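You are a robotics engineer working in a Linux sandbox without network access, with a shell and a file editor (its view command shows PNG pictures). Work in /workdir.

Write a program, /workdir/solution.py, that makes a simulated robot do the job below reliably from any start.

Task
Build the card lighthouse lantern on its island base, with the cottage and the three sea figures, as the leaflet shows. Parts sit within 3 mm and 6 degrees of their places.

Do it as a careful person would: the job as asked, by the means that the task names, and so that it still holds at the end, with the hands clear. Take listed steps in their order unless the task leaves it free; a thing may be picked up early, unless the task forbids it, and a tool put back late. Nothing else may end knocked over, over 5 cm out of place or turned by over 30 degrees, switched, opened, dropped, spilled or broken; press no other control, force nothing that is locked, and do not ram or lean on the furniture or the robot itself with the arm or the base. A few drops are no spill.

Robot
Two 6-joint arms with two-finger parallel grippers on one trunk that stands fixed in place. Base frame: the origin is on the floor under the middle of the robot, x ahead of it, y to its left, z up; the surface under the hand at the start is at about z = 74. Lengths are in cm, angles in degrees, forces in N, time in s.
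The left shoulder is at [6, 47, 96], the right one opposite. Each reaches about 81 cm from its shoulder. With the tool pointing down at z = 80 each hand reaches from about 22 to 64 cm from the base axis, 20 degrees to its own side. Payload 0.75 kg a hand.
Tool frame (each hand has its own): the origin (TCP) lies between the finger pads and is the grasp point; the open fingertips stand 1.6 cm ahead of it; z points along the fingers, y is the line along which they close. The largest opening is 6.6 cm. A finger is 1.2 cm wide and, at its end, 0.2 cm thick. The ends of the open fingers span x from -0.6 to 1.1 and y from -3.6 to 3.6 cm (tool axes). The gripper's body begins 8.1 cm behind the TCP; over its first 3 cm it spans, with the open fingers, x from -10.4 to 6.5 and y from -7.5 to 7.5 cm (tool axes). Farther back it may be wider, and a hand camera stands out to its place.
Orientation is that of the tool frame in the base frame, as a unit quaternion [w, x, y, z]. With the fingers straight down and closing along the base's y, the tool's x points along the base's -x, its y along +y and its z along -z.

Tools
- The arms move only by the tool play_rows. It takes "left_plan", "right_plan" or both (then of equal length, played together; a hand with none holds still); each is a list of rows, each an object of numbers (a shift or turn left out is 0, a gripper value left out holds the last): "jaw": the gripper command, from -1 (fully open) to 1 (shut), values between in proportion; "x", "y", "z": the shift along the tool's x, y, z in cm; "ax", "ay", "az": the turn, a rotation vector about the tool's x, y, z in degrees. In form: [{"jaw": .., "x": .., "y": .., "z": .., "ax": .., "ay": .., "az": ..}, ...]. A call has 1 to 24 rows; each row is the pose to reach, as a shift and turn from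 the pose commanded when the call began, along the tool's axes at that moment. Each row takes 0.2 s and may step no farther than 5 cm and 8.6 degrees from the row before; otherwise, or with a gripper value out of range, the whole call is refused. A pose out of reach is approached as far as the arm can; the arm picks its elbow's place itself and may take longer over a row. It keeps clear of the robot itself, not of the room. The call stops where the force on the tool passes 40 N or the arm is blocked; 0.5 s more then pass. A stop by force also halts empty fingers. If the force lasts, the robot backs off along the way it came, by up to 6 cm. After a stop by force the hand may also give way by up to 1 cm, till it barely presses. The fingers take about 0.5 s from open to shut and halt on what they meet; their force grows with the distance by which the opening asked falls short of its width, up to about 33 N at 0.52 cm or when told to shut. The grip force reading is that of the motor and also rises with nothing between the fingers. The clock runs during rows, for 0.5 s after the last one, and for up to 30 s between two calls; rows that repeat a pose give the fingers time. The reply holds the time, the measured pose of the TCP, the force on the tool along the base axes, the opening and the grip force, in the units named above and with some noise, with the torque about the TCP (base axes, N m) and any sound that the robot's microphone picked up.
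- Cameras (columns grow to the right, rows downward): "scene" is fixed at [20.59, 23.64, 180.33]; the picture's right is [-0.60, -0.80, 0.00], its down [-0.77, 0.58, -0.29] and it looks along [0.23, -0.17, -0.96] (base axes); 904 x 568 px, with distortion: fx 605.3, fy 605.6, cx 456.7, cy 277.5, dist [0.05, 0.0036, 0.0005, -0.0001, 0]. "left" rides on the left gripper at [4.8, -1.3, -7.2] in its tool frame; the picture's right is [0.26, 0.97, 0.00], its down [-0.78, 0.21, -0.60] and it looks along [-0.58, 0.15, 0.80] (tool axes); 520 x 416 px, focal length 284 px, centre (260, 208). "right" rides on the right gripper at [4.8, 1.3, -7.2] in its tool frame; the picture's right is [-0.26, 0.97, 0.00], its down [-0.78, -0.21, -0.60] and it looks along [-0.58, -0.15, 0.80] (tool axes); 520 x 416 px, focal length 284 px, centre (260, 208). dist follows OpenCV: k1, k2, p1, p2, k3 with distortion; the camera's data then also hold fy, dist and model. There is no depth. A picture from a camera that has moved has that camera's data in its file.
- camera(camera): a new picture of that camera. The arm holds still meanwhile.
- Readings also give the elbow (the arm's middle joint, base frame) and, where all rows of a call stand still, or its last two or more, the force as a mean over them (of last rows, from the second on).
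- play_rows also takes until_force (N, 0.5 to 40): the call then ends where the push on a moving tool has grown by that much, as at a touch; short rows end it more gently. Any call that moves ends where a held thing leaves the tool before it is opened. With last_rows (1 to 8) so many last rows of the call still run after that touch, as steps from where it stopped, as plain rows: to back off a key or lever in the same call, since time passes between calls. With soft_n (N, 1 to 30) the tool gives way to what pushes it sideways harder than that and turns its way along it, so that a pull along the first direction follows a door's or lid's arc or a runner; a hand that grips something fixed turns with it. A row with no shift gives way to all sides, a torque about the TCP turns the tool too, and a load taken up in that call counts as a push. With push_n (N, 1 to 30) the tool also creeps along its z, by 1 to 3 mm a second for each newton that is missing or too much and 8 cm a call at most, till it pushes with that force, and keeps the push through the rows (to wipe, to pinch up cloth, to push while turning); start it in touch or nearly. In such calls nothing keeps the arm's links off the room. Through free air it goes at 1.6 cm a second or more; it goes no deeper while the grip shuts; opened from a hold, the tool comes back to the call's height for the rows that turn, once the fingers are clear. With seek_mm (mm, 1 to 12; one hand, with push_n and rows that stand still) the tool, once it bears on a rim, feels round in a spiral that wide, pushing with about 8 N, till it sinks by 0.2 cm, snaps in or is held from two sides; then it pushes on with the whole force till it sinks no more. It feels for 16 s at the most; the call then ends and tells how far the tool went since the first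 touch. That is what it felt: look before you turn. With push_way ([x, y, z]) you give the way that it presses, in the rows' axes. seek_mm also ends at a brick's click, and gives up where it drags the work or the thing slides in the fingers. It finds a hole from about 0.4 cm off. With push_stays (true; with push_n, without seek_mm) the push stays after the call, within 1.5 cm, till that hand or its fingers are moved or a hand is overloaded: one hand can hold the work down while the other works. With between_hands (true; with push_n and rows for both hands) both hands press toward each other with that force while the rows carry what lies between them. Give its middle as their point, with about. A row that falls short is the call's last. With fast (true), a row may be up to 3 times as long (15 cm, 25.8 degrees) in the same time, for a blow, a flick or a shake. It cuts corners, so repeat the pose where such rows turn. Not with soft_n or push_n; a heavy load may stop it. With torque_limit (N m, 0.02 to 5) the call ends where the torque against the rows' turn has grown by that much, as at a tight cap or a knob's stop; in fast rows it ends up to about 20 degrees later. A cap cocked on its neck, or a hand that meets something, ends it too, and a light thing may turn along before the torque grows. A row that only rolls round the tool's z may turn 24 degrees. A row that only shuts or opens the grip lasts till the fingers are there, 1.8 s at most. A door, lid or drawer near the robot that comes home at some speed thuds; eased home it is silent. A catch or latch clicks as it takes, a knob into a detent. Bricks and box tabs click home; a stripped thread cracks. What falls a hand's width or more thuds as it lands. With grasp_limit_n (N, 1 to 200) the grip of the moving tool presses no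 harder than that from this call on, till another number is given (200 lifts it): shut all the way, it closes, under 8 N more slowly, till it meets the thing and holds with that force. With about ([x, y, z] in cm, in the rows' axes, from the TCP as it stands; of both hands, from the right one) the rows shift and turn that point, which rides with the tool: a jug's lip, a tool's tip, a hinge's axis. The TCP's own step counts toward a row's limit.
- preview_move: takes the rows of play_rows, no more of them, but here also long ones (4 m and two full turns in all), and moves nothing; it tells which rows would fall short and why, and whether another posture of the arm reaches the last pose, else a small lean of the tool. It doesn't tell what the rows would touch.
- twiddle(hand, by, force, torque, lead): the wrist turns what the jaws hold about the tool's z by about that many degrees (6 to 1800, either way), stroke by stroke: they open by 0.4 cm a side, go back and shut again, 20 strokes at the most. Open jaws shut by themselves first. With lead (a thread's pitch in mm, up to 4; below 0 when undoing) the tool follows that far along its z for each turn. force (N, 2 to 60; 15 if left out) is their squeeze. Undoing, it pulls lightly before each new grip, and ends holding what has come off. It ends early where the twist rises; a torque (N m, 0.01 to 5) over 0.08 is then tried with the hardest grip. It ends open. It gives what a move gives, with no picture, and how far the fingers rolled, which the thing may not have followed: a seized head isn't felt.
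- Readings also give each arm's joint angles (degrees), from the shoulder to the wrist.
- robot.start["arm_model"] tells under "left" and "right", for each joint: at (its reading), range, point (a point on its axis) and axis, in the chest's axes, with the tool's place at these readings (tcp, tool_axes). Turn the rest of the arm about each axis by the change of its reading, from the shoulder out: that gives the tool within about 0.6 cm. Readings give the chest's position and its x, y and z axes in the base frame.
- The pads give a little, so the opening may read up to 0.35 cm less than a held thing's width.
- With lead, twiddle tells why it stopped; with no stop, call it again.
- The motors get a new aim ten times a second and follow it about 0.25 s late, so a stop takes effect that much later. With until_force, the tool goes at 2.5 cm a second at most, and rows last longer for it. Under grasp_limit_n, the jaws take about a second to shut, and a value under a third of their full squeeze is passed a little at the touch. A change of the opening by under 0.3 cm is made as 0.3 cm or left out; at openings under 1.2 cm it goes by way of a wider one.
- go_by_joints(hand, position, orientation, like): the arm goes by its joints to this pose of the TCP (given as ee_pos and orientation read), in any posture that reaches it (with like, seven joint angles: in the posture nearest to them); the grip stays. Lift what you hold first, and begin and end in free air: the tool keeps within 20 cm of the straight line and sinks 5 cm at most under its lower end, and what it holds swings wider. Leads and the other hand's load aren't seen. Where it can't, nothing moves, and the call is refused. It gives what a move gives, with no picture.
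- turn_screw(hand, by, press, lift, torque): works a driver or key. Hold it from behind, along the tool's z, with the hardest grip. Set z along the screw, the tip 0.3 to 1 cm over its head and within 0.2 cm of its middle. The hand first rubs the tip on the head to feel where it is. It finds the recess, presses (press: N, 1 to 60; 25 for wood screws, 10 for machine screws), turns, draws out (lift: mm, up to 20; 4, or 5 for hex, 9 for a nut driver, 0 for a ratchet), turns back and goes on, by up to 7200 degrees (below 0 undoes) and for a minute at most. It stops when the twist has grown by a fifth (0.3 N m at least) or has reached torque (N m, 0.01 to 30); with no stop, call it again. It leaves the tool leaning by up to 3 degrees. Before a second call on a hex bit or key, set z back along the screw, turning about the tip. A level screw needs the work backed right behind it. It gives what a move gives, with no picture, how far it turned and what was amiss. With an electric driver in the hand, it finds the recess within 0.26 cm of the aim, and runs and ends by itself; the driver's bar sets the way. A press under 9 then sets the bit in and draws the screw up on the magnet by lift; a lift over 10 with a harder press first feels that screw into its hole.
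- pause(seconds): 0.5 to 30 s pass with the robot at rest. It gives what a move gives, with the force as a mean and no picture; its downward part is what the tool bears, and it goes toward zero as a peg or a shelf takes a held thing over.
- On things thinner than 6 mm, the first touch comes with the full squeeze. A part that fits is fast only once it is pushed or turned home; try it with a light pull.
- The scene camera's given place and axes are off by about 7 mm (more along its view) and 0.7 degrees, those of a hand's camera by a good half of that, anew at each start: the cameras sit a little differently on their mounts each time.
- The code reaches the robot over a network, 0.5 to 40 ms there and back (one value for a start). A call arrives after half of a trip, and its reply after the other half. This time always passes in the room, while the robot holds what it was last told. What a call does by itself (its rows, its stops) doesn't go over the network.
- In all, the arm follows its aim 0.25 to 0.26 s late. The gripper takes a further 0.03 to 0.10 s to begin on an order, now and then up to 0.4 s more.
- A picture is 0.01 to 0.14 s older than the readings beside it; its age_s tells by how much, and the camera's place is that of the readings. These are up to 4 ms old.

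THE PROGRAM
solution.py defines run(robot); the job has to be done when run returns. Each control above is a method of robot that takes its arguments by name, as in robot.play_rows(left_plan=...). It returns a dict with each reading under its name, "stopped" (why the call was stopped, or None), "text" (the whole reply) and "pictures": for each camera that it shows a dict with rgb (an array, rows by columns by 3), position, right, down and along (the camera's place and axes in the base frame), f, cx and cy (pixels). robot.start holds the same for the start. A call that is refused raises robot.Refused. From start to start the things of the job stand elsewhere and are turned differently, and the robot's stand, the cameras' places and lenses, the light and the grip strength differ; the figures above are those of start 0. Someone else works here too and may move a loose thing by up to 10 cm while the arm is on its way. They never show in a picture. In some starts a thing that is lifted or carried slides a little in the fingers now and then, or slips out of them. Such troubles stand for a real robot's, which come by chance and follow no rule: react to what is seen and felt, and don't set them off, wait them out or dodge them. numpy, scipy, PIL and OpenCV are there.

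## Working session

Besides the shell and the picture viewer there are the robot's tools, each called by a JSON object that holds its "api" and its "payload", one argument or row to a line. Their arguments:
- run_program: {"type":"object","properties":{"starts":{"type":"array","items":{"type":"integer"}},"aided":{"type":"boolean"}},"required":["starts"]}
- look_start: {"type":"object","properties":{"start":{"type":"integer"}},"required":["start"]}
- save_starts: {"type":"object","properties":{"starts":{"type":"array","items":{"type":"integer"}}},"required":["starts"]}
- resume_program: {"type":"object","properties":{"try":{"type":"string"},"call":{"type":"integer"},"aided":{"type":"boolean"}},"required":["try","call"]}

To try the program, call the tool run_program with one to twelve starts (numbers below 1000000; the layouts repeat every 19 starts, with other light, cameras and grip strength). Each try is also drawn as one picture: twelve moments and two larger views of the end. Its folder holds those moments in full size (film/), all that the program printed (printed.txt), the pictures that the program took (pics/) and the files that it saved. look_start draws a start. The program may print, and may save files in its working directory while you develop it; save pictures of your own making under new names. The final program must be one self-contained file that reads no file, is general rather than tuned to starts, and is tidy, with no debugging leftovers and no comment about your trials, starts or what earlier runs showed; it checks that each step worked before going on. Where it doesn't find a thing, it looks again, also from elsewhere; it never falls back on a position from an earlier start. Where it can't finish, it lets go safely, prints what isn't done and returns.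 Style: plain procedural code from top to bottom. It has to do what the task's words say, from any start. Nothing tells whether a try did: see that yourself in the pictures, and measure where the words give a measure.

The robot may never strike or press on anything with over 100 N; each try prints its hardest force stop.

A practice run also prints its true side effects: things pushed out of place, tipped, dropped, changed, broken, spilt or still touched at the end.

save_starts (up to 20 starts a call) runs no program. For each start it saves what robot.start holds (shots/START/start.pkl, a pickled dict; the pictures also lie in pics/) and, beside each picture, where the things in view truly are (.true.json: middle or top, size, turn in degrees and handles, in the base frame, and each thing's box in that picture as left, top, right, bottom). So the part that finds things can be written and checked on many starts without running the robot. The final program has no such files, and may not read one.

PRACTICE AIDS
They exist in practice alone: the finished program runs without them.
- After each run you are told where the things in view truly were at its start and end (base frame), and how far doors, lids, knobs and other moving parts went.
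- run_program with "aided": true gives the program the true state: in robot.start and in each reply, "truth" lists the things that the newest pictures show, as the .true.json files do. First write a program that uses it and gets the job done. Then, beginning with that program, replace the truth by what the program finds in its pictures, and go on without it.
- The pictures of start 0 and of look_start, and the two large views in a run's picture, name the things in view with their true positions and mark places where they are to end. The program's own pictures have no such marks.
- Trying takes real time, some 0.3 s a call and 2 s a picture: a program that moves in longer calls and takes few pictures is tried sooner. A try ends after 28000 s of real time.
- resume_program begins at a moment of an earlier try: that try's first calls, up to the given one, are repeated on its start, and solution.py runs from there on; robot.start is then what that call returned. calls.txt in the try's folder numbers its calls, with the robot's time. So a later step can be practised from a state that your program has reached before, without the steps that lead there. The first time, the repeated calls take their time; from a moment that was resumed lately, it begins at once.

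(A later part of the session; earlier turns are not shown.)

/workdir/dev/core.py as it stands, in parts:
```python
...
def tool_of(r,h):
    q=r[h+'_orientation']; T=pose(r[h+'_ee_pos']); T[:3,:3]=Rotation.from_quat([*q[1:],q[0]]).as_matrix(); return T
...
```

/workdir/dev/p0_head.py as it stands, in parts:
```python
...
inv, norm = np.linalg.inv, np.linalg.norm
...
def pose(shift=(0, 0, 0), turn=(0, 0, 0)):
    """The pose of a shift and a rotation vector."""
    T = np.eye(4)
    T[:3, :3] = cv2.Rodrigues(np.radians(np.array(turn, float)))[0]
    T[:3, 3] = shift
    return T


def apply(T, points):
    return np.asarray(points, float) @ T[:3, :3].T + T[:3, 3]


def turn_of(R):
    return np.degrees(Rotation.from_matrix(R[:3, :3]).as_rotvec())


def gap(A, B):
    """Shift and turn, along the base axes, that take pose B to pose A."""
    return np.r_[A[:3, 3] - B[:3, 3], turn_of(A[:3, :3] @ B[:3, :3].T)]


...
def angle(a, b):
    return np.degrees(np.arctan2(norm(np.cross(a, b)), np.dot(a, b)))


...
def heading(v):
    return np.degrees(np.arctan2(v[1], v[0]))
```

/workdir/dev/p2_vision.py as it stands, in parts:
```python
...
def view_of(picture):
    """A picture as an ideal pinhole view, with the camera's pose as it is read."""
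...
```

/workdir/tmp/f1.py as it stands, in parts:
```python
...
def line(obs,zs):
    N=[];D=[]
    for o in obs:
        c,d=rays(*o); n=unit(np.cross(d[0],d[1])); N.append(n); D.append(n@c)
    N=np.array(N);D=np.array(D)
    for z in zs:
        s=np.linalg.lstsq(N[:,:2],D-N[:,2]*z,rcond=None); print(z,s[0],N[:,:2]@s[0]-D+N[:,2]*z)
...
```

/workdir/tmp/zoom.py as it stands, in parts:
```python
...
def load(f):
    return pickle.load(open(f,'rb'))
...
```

```bash
cd /workdir; export OMP_NUM_THREADS=1 OPENBLAS_NUM_THREADS=1; cat > tmp/k3.py <<'E'
import sys; sys.path[:0]=['dev','tmp']; from core import *
np.set_printoptions(precision=4)
for k in(0,3,6,9,12,15,21,24,27,30):
    x=load(f'runs/004_start0/v{k:02d}.pkl'); M=inv(tool_of(x['r'],x['cam']))@view_of(x['pic'])['pose']; print(k,M[:3,3],turn_of(M),x['pic']['position'],x['pic']['along'])
E
python tmp/k3.py; tail -5 runs/005_start14/calls.txt; cat runs/005_start14/printed.txt | tail -8 | cut -c1-600; grep -n "c0\|right" runs/005_start14/log.txt | sed -n 3,12p | cut -c1-230
```

```text
0 [ 4.778   1.2841 -7.1106] [-25.6588 -33.2738 100.8572] [37.89 -5.88 98.04] [ 0.7694  0.117  -0.6279]
3 [ 4.852   1.2162 -7.1075] [-25.7204 -33.2856 100.7993] [39.99 -2.45 86.56] [ 0.7514  0.5291 -0.3942]
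6 [ 4.8751  1.2093 -7.1499] [-25.6776 -33.3335 100.8316] [ 44.58 -10.78  84.05] [ 0.1515  0.9021 -0.4042]
9 [ 4.8345  1.2911 -7.099 ] [-25.7165 -33.39   100.8369] [ 45.53 -14.53  92.32] [ 0.7689 -0.1415 -0.6236]
12 [ 4.8884  1.2458 -7.0896] [-25.5733 -33.4521 100.8862] [ 54.62 -27.73  89.94] [ 0.1509  0.9038 -0.4006]
15 [ 4.7969  1.3012 -7.0975] [-25.5882 -33.3921 100.7549] [ 33.48 -20.81  89.  ] [ 0.7519 -0.158  -0.64  ]
21 [ 4.7555 -1.3322 -7.3599] [-31.108  -24.0588  72.4849] [ 29.99  26.51 102.64] [ 0.5741 -0.157  -0.8036]
24 [ 4.6949 -1.2905 -7.2848] [-31.1412 -23.9924  72.4259] [46.98 11.82 86.08] [ 0.8151 -0.4835 -0.319 ]
27 [ 4.7125 -1.3164 -7.317 ] [-30.9998 -24.0256  72.4374] [50.24 24.63 83.7 ] [ 0.8417 -0.3192 -0.4356]
30 [ 4.7366 -1.3402 -7.3271] [-31.1332 -24.0104  72.4375] [37.91 23.93 88.29] [ 0.7296 -0.2447 -0.6386]
194 291.1 s camera
195 293.2 s play_rows
196 295.9 s play_rows
197 297.7 s play_rows
198 299.2 s play_rows
74:right t 180.2 tgt [ 60.5 -30.5  93.6] err [-0.19  0.09  0.02] rot [ 0.78  0.28 -0.2 ] F [-14.4, -2.8, -2.8] stop None J [ 10.   44.3  47.5  20.4  84.9 -81.1] op 3.3 0.0
75:right t 181.5 tgt [ 60.5 -30.5  84.6] err [0.04 0.09 0.35] rot [ 0.54  0.01 -0.08] F [-2.0, -0.8, 1.7] stop None J [ 10.   48.5  56.5  21.1  72.5 -85.9] op 3.3 0.1
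76:right t 182.8 tgt [ 60.5 -30.5  81.6] err [0.17 0.07 0.55] rot [ 0.44 -0.08 -0.01] F [4.2, 0.4, 2.5] stop None J [ 10.   50.8  57.7  21.4  69.1 -87.3] op 3.3 0.1
77:right t 185.1 tgt [ 60.5 -30.5  81.6] err [0.2  0.07 0.47] rot [ 0.36 -0.32 -0.06] F [-1.1, -1.4, 5.1] stop None J [ 10.   50.8  57.8  21.4  68.9 -87.4] op 0.09 33.0
78:right t 186.8 tgt [ 60.5 -30.5  85.6] err [-0.51 -0.05 -2.24] rot [-0.29  2.65 -0.11] F [4.5, 0.8, -3.2] stop None J [ 10.   50.3  56.   20.7  73.7 -85.3] op 0.08 33.1
79:right t 188.3 tgt [ 60.5 -30.5  95.6] err [-0.03  0.1  -1.59] rot [0.11 1.88 0.08] F [-6.2, -0.9, -4.4] stop None J [ 10.   46.8  42.   20.1  89.4 -79.7] op 0.08 33.1
80:right t 191.6 tgt [ 38.  -7. 101.] err [ 0.06 -0.17  0.21] rot [0.21 0.08 0.15] F [-5.4, -8.8, -3.5] stop None J [ 57.6  22.9  69.7 -17.   76.9  59.8] op 0.08 32.8
81:right t 194.0 tgt [ 38.  -7. 101.] err [ 0.08  0.18 -1.31] rot [-1.35  0.72 -0.3 ] F [3.8, 6.2, -0.1] stop None J [51.7 18.9 78.5 -1.  64.2  2.2] op 0.08 32.9
82:right t 196.1 tgt [ 38. -25.  95.] err [ 0.14  0.18 -0.67] rot [-0.38  0.61 -0.22] F [6.3, 3.8, -1.0] stop None J [ 25.6   4.8 109.4  20.8  59.2 -73.8] op 0.08 33.4
83:right t 198.7 tgt [ 28. -46.  82.] err [0.12 0.34 0.26] rot [ 0.52 -0.83  0.02] F [1.6, 0.0, 3.9] stop None J [ -14.4    0.1  146.4   30.6   42.2 -129. ] op 0.08 32.8
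```

```bash
cd /workdir; export OMP_NUM_THREADS=1 OPENBLAS_NUM_THREADS=1; cat > tmp/e1.py <<'E'
LINKS = ((0, 0, 0), (0, 0, 0), (5.95, 0, 30), (0, 0, 30), (0, 0, 0), (0, 0, 0))
HAND = 19.98
def chain(shoulder, q):
    T, axes, points = pose(shoulder), [], []
    for link, axis, turn in zip(LINKS, (Z, Y, Y, Z, Y, Z), q):
        T = T @ pose(link, turn * axis)
        axes.append(T[:3, :3] @ axis); points.append(T[:3, 3])
    return T @ pose(HAND * Z)
def posture(shoulder, T):
    w = T[:3, 3] - HAND * T[:3, 2] - shoulder
    d, a, b = norm(w), np.hypot(5.95, 30), 30
    slope = angle(Z, w)
    upper = slope - np.degrees(np.arccos(np.clip((a * a + d * d - b * b) / (2 * a * d),-1,1))) - heading((30, 5.95))
    fore = slope + np.degrees(np.arccos(np.clip((b * b + d * d - a * a) / (2 * b * d),-1,1)))
    R = (pose(turn=heading(w) * Z) @ pose(turn=fore * Y))[:3, :3].T @ T[:3, :3]
    return np.array([heading(w), upper, fore - upper, heading(R[:, 2]), angle(Z, R[:, 2]), heading((-R[2, 0], R[2, 1]))])
def tool_of(r,h):
    q=r[h+'_orientation']; T=pose(r[h+'_ee_pos']); T[:3,:3]=Rotation.from_quat([*q[1:],q[0]]).as_matrix(); return T
def run(robot):
    import pickle
    np.set_printoptions(precision=2,suppress=True,linewidth=200)
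    L=open('log.txt','w'); log=[]
    for h,S,T in (('right',np.array([6,-47,96.]),pose((54,-8,90),0*Z)@pose(turn=-45*Y)@pose(turn=180*Y)),('left',np.array([6,47,96.]),pose((52,12,90),-40*Z)@pose(turn=-25*Y)@pose(turn=180*Y))):
        qu=Rotation.from_matrix(T[:3,:3]).as_quat()
        r=robot.go_by_joints(hand=h,position=T[:3,3].tolist(),orientation=[qu[3],*qu[:3]]); C=T; c=posture(S,T); c0=c.copy()
        print(c,r[h+'_joint angles'],gap(chain(S,c),T),r['text'][:200],file=L)
        def step(cs,tag):
            nonlocal C
            rows=[]
            for c in cs:
                D=inv(C)@chain(S,c); rows.append(dict(zip(('x','y','z','ax','ay','az'),map(float,np.r_[D[:3,3],turn_of(D)]))))
            r=robot.play_rows(**{h+'_plan':rows}); C=chain(S,c); M=tool_of(r,h); m=posture(S,M)
            print(tag,r['t'],'c',c-c0,'m',m-c0,'c-m',c-m,gap(M,T)[:3],file=L); return M
        step([c],'hold')
        for s in (1,2,3,2,1,0,-1,-2,-3,-4,-3,-2,-1,0,1,2):
            M=step([c0+s*np.array([.15,.7,.4,.25,.25,.25])],s)
            if s in(3,-4):
                for k in range(3):
                    p=robot.camera(camera=h)['pictures'][h]; r=robot.pause(seconds=.5 if k<2 else 5); N=tool_of(r,h); print('   pause',r['t'],gap(N,M),apply(inv(M),p['position']),file=L); M=N
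        back=pose((30,(25 if h=='left' else -25),103))@pose(turn=180*Y); qu=Rotation.from_matrix(back[:3,:3]).as_quat()
        robot.go_by_joints(hand=h,position=back[:3,3].tolist(),orientation=[qu[3],*qu[:3]])
E
cat dev/p0_head.py tmp/e1.py > solution.py
```

```text
(no output)
```

{"api": "run_program", "payload": {
  "starts": [14],
  "aided": true
}}

```text
start 14: the program ran to its end; ended at 62 s after 62 calls; force stops 0; side effects: none; picture: runs/006_start14/film.png
truly, at the start (base frame, cm): widest tower drum middle [60.1, 16.2, 76.5], turned 164.0 degrees; wide tower drum middle [54.5, 39.8, 75.6], turned 10.0 degrees; medium tower drum middle [41.5, 37.1, 75.6], turned 4.0 degrees; narrow tower drum middle [40.5, 6.6, 76.5], turned 151.0 degrees; narrowest tower drum middle [71.8, 30.3, 75.6], turned 115.0 degrees; tower gallery middle [31.6, 37.3, 75.0], turned -112.0 degrees; battery tea light middle [53.0, 15.9, 76.4], turned -40.0 degrees; lantern glazing middle [52.8, 24.7, 76.9], turned 101.0 degrees; lantern dome middle [43.2, 19.7, 76.8], turned -100.0 degrees; cottage gable middle [60.5, -21.0, 78.5], turned -90.0 degrees; cottage gable middle [60.5, -30.5, 78.5], turned -90.0 degrees; cottage wall middle [53.0, -20.4, 76.9], turned -90.0 degrees; cottage wall middle [53.0, -30.4, 76.9], turned -90.0 degrees; cottage roof middle [35.9, -10.5, 77.4], turned -120.0 degrees; whale figure middle [45.0, -21.1, 77.2], turned -90.0 degrees; seahorse figure middle [45.0, -30.5, 78.1], turned -90.0 degrees
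truly, at the end (base frame, cm): widest tower drum middle [60.1, 16.2, 76.5], turned 164.0 degrees; wide tower drum middle [54.5, 39.8, 75.6], turned 10.0 degrees; medium tower drum middle [41.5, 37.1, 75.6], turned 4.0 degrees; narrow tower drum middle [40.5, 6.6, 76.5], turned 151.0 degrees; narrowest tower drum middle [71.8, 30.3, 75.6], turned 115.0 degrees; tower gallery middle [31.6, 37.3, 75.0], turned -112.0 degrees; battery tea light middle [53.0, 15.9, 76.4], turned -40.0 degrees; lantern glazing middle [52.8, 24.7, 76.9], turned 101.0 degrees; lantern dome middle [43.2, 19.7, 76.8], turned -100.0 degrees; cottage gable middle [60.5, -21.0, 78.5], turned -90.0 degrees; cottage gable middle [60.5, -30.5, 78.5], turned -90.0 degrees; cottage wall middle [53.0, -20.4, 76.9], turned -90.0 degrees; cottage wall middle [53.0, -30.4, 76.9], turned -90.0 degrees; cottage roof middle [35.9, -10.5, 77.4], turned -120.0 degrees; whale figure middle [45.0, -21.1, 77.2], turned -90.0 degrees; seahorse figure middle [45.0, -30.5, 78.1], turned -90.0 degrees
```

```bash
cd /workdir; cat runs/006*/log.txt | cut -c1-190
```

```text
[ 49.03  39.83  71.88 -47.72  46.18  76.44] [48.9, 40.2, 0.0, 72.7, -47.0, 46.8, 75.8] [-0. -0.  0.  0. -0. -0.] t: 1.7
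left_ee_pos: [33.02, 12.73, 103.84]
left_orientation: [-0.004, 0.0, 1.0, 0.004]
left_ft_force: [-1.2, 1.0, -1.7]
left_torque: [-0.18, -0.06, -0.02]
left_opening: 6.6
left_gripper_force: 0.0
lef
hold 2.4 c [0. 0. 0. 0. 0. 0.] m [-0.14  0.48  0.73  0.58  0.45 -0.55] c-m [ 0.14 -0.48 -0.73 -0.58 -0.45  0.55] [-0.29 -0.52 -1.1 ]
1 3.1 c [0.15 0.7  0.4  0.25 0.25 0.25] m [0.   1.   0.75 0.32 0.39 0.19] c-m [ 0.15 -0.3  -0.35 -0.07 -0.14  0.06] [-0.38 -0.46 -1.62]
2 3.9 c [0.3 1.4 0.8 0.5 0.5 0.5] m [0.2  1.79 0.7  0.79 0.52 0.27] c-m [ 0.1  -0.39  0.1  -0.29 -0.02  0.23] [-0.66 -0.38 -2.5 ]
3 4.6 c [0.45 2.1  1.2  0.75 0.75 0.75] m [0.35 2.24 1.53 0.89 0.42 0.66] c-m [ 0.1  -0.14 -0.33 -0.14  0.33  0.09] [-1.08 -0.57 -3.5 ]
   pause 5.6 [ 0.01 -0.02 -0.07 -0.15  0.    0.07] [ 4.93  1.24 -7.16]
   pause 6.6 [-0.03 -0.02 -0.05 -0.11  0.11 -0.04] [ 4.97  1.24 -7.22]
   pause 12.2 [-0.1  -0.07 -0.17 -0.21  0.11 -0.08] [ 4.97  1.24 -7.22]
2 12.9 c [0.3 1.4 0.8 0.5 0.5 0.5] m [0.41 2.41 1.39 0.89 0.8  0.34] c-m [-0.11 -1.01 -0.59 -0.39 -0.3   0.16] [-1.12 -0.62 -3.6 ]
1 13.6 c [0.15 0.7  0.4  0.25 0.25 0.25] m [ 0.26  2.37  1.25  0.88  0.78 -0.21] c-m [-0.11 -1.67 -0.85 -0.63 -0.53  0.46] [-0.97 -0.68 -3.48]
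0 14.3 c [0. 0. 0. 0. 0. 0.] m [-0.01  2.36  1.12  0.5   0.09 -0.27] c-m [ 0.01 -2.36 -1.12 -0.5  -0.09  0.27] [-0.63 -0.64 -3.29]
-1 15.0 c [-0.15 -0.7  -0.4  -0.25 -0.25 -0.25] m [-0.11  2.03  0.56  0.19 -0.09 -0.38] c-m [-0.04 -2.73 -0.96 -0.44 -0.16  0.13] [-0.29 -0.44 -2.54]
-2 15.9 c [-0.3 -1.4 -0.8 -0.5 -0.5 -0.5] m [-0.29  1.24  0.14 -0.3  -0.48 -0.71] c-m [-0.01 -2.64 -0.94 -0.2  -0.02  0.21] [ 0.14 -0.25 -1.33]
-3 16.8 c [-0.45 -2.1  -1.2  -0.75 -0.75 -0.75] m [-0.39  0.67 -0.52 -0.23 -0.49 -1.12] c-m [-0.06 -2.77 -0.68 -0.52 -0.26  0.37] [ 0.44 -0.06 -0.31]
-4 17.5 c [-0.6 -2.8 -1.6 -1.  -1.  -1. ] m [-0.49 -0.04 -0.79 -0.64 -0.66 -1.21] c-m [-0.11 -2.76 -0.81 -0.36 -0.34  0.21] [0.71 0.03 0.71]
   pause 18.5 [ 0.01  0.03  0.11  0.11 -0.1   0.04] [ 4.99  1.24 -7.2 ]
   pause 19.6 [ 0.02  0.    0.04  0.05 -0.15 -0.1 ] [ 5.    1.24 -7.18]
   pause 25.1 [ 0.11  0.05  0.32  0.36 -0.15  0.03] [ 4.94  1.23 -7.19]
-3 26.0 c [-0.45 -2.1  -1.2  -0.75 -0.75 -0.75] m [-0.54 -0.35 -0.67 -0.68 -1.05 -0.88] c-m [ 0.09 -1.75 -0.53 -0.07  0.3   0.13] [0.76 0.1  1.  ]
-2 26.7 c [-0.3 -1.4 -0.8 -0.5 -0.5 -0.5] m [-0.44 -0.38 -0.57 -0.72 -0.74 -0.11] c-m [ 0.14 -1.02 -0.23  0.22  0.24 -0.39] [0.65 0.05 0.95]
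-1 27.4 c [-0.15 -0.7  -0.4  -0.25 -0.25 -0.25] m [-0.33 -0.33 -0.07 -0.36 -0.57 -0.13] c-m [ 0.18 -0.37 -0.33  0.11  0.32 -0.12] [ 0.36 -0.06  0.49]
0 28.2 c [0. 0. 0. 0. 0. 0.] m [-0.3  -0.05  0.42  0.13 -0.44 -0.22] c-m [ 0.3   0.05 -0.42 -0.13  0.44  0.22] [ 0.09 -0.23 -0.21]
1 29.0 c [0.15 0.7  0.4  0.25 0.25 0.25] m [ 0.01  0.97  0.67  0.23 -0.1   0.41] c-m [ 0.14 -0.27 -0.27  0.02  0.35 -0.16] [-0.31 -0.26 -1.49]
2 29.7 c [0.3 1.4 0.8 0.5 0.5 0.5] m [0.16 1.61 1.04 0.29 0.02 0.54] c-m [ 0.14 -0.21 -0.24  0.21  0.48 -0.04] [-0.6  -0.37 -2.41]
[-36.8   32.4   77.15  -1.9   45.51   4.23] [37.0, 32.6, 0.0, 77.2, 1.6, 45.9, -4.0] [-0.  0. -0. -0. -0. -0.] t: 33.0
left_ee_pos: [51.82, 11.99, 89.74]
left_orientation: [0.199, 0.335, 0.918, -0.072]
left_ft_force: [1.2, -1.5, 3.1]
left_torque: [0.11, 0.14, -0.04]
left_opening: 6.6
left_gripper_force: 0.0
le
hold 33.7 c [0. 0. 0. 0. 0. 0.] m [-0.19  0.35 -0.01  0.3   0.35 -0.26] c-m [ 0.19 -0.35  0.01 -0.3  -0.35  0.26] [-0.19 -0.01 -0.4 ]
1 34.4 c [0.15 0.7  0.4  0.25 0.25 0.25] m [-0.13  0.87  0.54  0.34  0.29 -0.18] c-m [ 0.28 -0.17 -0.14 -0.09 -0.04  0.43] [-0.4   0.24 -1.26]
2 35.2 c [0.3 1.4 0.8 0.5 0.5 0.5] m [0.08 1.57 0.97 0.42 0.34 0.54] c-m [ 0.22 -0.17 -0.17  0.08  0.16 -0.04] [-0.53  0.62 -2.23]
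3 36.0 c [0.45 2.1  1.2  0.75 0.75 0.75] m [0.34 2.25 1.17 0.77 0.89 0.38] c-m [ 0.11 -0.15  0.03 -0.02 -0.14  0.37] [-0.63  1.13 -3.1 ]
   pause 37.0 [-0.01  0.03 -0.06  0.    0.    0.  ] [ 4.87 -1.24 -7.36]
   pause 38.0 [-0.01  0.02 -0.04  0.    0.    0.  ] [ 4.85 -1.25 -7.38]
   pause 43.5 [-0.05  0.08 -0.19  0.14  0.31 -0.13] [ 4.86 -1.24 -7.38]
2 44.2 c [0.3 1.4 0.8 0.5 0.5 0.5] m [0.43 2.41 1.39 0.73 0.87 0.61] c-m [-0.13 -1.01 -0.59 -0.23 -0.37 -0.11] [-0.7   1.27 -3.39]
1 45.0 c [0.15 0.7  0.4  0.25 0.25 0.25] m [0.39 2.33 1.52 0.09 0.21 0.57] c-m [-0.24 -1.63 -1.12  0.16  0.04 -0.32] [-0.68  1.02 -3.3 ]
0 45.7 c [0. 0. 0. 0. 0. 0.] m [ 0.23  2.37  0.77 -0.23  0.33  0.51] c-m [-0.23 -2.37 -0.77  0.23 -0.33 -0.51] [-0.54  0.62 -2.9 ]
-1 46.4 c [-0.15 -0.7  -0.4  -0.25 -0.25 -0.25] m [-0.02  2.04  0.53 -0.2   0.    0.06] c-m [-0.13 -2.74 -0.93 -0.05 -0.25 -0.31] [-0.46  0.26 -2.38]
-2 47.2 c [-0.3 -1.4 -0.8 -0.5 -0.5 -0.5] m [-0.19  1.14  0.18 -0.32 -0.69 -0.63] c-m [-0.11 -2.54 -0.98 -0.18  0.19  0.13] [-0.16 -0.21 -1.16]
-3 48.0 c [-0.45 -2.1  -1.2  -0.75 -0.75 -0.75] m [-0.25  0.5  -0.17 -0.42 -0.47 -0.72] c-m [-0.2  -2.6  -1.03 -0.33 -0.28 -0.03] [-0.07 -0.39 -0.32]
-4 48.7 c [-0.6 -2.8 -1.6 -1.  -1.  -1. ] m [-0.45 -0.27 -0.44 -0.87 -1.05 -0.93] c-m [-0.15 -2.53 -1.16 -0.13  0.05 -0.07] [ 0.06 -0.87  0.73]
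   pause 49.7 [ 0.02 -0.04  0.11 -0.23 -0.07 -0.18] [ 4.86 -1.23 -7.42]
   pause 50.7 [ 0.01  0.    0.07 -0.04 -0.1   0.01] [ 4.88 -1.26 -7.39]
   pause 56.3 [ 0.05 -0.1   0.3  -0.25 -0.29  0.07] [ 4.86 -1.26 -7.39]
-3 57.0 c [-0.45 -2.1  -1.2  -0.75 -0.75 -0.75] m [-0.44 -0.58 -0.66 -0.82 -0.87 -0.66] c-m [-0.01 -1.52 -0.54  0.07  0.12 -0.09] [ 0.13 -0.9   1.16]
-2 57.7 c [-0.3 -1.4 -0.8 -0.5 -0.5 -0.5] m [-0.42 -0.63 -0.35 -0.38 -0.75 -0.71] c-m [ 0.12 -0.77 -0.45 -0.12  0.25  0.21] [ 0.06 -0.69  0.98]
-1 58.4 c [-0.15 -0.7  -0.4  -0.25 -0.25 -0.25] m [-0.34 -0.47 -0.25 -0.22 -0.35 -0.64] c-m [ 0.19 -0.23 -0.15 -0.03  0.1   0.39] [-0.02 -0.48  0.69]
0 59.1 c [0. 0. 0. 0. 0. 0.] m [-0.14  0.12  0.33  0.02 -0.41 -0.  ] c-m [ 0.14 -0.12 -0.33 -0.02  0.41  0.  ] [-0.12 -0.08 -0.27]
1 59.9 c [0.15 0.7  0.4  0.25 0.25 0.25] m [0.05 0.98 0.41 0.12 0.15 0.16] c-m [ 0.1  -0.28 -0.01  0.13  0.1   0.09] [-0.25  0.28 -1.27]
2 60.7 c [0.3 1.4 0.8 0.5 0.5 0.5] m [0.19 1.84 0.61 0.58 0.46 0.31] c-m [ 0.11 -0.44  0.19 -0.08  0.04  0.19] [-0.35  0.68 -2.3 ]
```

```bash
cd /workdir; export OMP_NUM_THREADS=1 OPENBLAS_NUM_THREADS=1; python - <<'E'
s=open('tmp/e1.py').read(); a=s.index('def run')
s=s[:a]+'''def run(robot):
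    import pickle
    log=[]
    for h,S,T in (('right',np.array([6,-47,96.]),pose((54,-8,90),0*Z)@pose(turn=-45*Y)@pose(turn=180*Y)),):
        qu=Rotation.from_matrix(T[:3,:3]).as_quat()
        r=robot.go_by_joints(hand=h,position=T[:3,3].tolist(),orientation=[qu[3],*qu[:3]]); C=T; c=posture(S,T); c0=c.copy()
        def step(cs,tag):
            nonlocal C
            rows=[]
            for c in cs:
                D=inv(C)@chain(S,c); rows.append(dict(zip(('x','y','z','ax','ay','az'),map(float,np.r_[D[:3,3],turn_of(D)]))))
            r=robot.play_rows(**{h+'_plan':rows}); C=chain(S,c); M=tool_of(r,h)
            log.append((tag,c-c0,np.array(r[h+'_joint angles'])[[0,1,3,4,5,6]]-c0,posture(S,M)-c0,gap(M,T)))
        c0[1]-=.8; c0[2]-=.3; step([c0],-2)
        for k in range(15): step([c0],-1)
        for j,a in enumerate((.05,.25,.12,.1,.1)):
            for s in [*range(1,10),*range(8,-10,-1),*range(-8,1)]: step([c0+s*a*np.eye(6)[j]],j)
    pickle.dump(log,open('log.pk','wb'))
'''
open('tmp/e2.py','w').write(s)
E
cat dev/p0_head.py tmp/e2.py > solution.py
```

```text
(no output)
```

{"api": "run_program", "payload": {
  "starts": [14],
  "aided": true
}}

```text
start 14: the program ran to its end; ended at 143 s after 197 calls; force stops 0; side effects: none; picture: runs/007_start14/film.png
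truly, at the start (base frame, cm): widest tower drum middle [60.1, 16.2, 76.5], turned 164.0 degrees; wide tower drum middle [54.5, 39.8, 75.6], turned 10.0 degrees; medium tower drum middle [41.5, 37.1, 75.6], turned 4.0 degrees; narrow tower drum middle [40.5, 6.6, 76.5], turned 151.0 degrees; narrowest tower drum middle [71.8, 30.3, 75.6], turned 115.0 degrees; tower gallery middle [31.6, 37.3, 75.0], turned -112.0 degrees; battery tea light middle [53.0, 15.9, 76.4], turned -40.0 degrees; lantern glazing middle [52.8, 24.7, 76.9], turned 101.0 degrees; lantern dome middle [43.2, 19.7, 76.8], turned -100.0 degrees; cottage gable middle [60.5, -21.0, 78.5], turned -90.0 degrees; cottage gable middle [60.5, -30.5, 78.5], turned -90.0 degrees; cottage wall middle [53.0, -20.4, 76.9], turned -90.0 degrees; cottage wall middle [53.0, -30.4, 76.9], turned -90.0 degrees; cottage roof middle [35.9, -10.5, 77.4], turned -120.0 degrees; whale figure middle [45.0, -21.1, 77.2], turned -90.0 degrees; seahorse figure middle [45.0, -30.5, 78.1], turned -90.0 degrees
truly, at the end (base frame, cm): widest tower drum middle [60.1, 16.2, 76.5], turned 164.0 degrees; wide tower drum middle [54.5, 39.8, 75.6], turned 10.0 degrees; medium tower drum middle [41.5, 37.1, 75.6], turned 4.0 degrees; narrow tower drum middle [40.5, 6.6, 76.5], turned 151.0 degrees; narrowest tower drum middle [71.8, 30.3, 75.6], turned 115.0 degrees; tower gallery middle [31.6, 37.3, 75.0], turned -112.0 degrees; battery tea light middle [53.0, 15.9, 76.4], turned -40.0 degrees; lantern glazing middle [52.8, 24.7, 76.9], turned 101.0 degrees; lantern dome middle [43.2, 19.7, 76.8], turned -100.0 degrees; cottage gable middle [60.5, -21.0, 78.5], turned -90.0 degrees; cottage gable middle [60.5, -30.5,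 78.5], turned -90.0 degrees; cottage wall middle [53.0, -20.4, 76.9], turned -90.0 degrees; cottage wall middle [53.0, -30.4, 76.9], turned -90.0 degrees; cottage roof middle [35.9, -10.5, 77.4], turned -120.0 degrees; whale figure middle [45.0, -21.1, 77.2], turned -90.0 degrees; seahorse figure middle [45.0, -30.5, 78.1], turned -90.0 degrees
```

```bash
cd /workdir; cat > tmp/plot.py <<'E'
import numpy as np,cv2
COL=[(0,0,0),(0,0,220),(0,160,0),(220,0,0),(0,160,220),(200,0,200),(160,160,0)]
def plot(series,title='',w=1500,h=170,dots=True):
    im=np.full((h,w,3),255,'u1'); lo=min(np.nanmin(s) for s in series); hi=max(np.nanmax(s) for s in series)+1e-9; n=max(len(s) for s in series)
    st=10**np.floor(np.log10((hi-lo)/2)); st*=2 if (hi-lo)/st>10 else 1
    Y=lambda v:int(h-8-(v-lo)/(hi-lo)*(h-16))
    for g in np.arange(np.ceil(lo/st),hi/st): cv2.line(im,(0,Y(g*st)),(w,Y(g*st)),(225,225,225)); cv2.putText(im,f'{g*st:.2g}',(0,Y(g*st)+4),0,.35,(90,90,90))
    for s,c in zip(series,COL):
        P=np.array([(35+i*(w-40)//max(n-1,1),Y(v)) for i,v in enumerate(s)]); cv2.polylines(im,[P],False,c,1,cv2.LINE_AA)
        for p in P if dots else (): cv2.circle(im,tuple(map(int,p)),2,c,-1)
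    cv2.putText(im,title,(40,14),0,.5,(0,0,0)); return im
E
python - <<'E'
import sys,pickle,glob; sys.path.insert(0,'/workdir/tmp'); from plot import *
L=pickle.load(open(glob.glob('/workdir/runs/007*/log.pk')[0],'rb')); c,j,m,g=[np.array([l[k] for l in L]) for k in(1,2,3,4)]
cv2.imwrite('/workdir/tmp/a.png',np.vstack([plot([c[:,k],j[:,k],m[:,k]],f'joint {k}: command, joint reading(red), from pose(green)') for k in range(6)]+[plot([g[:,0],g[:,1]],'x,y')]))
E
```

```text
(no output)
```

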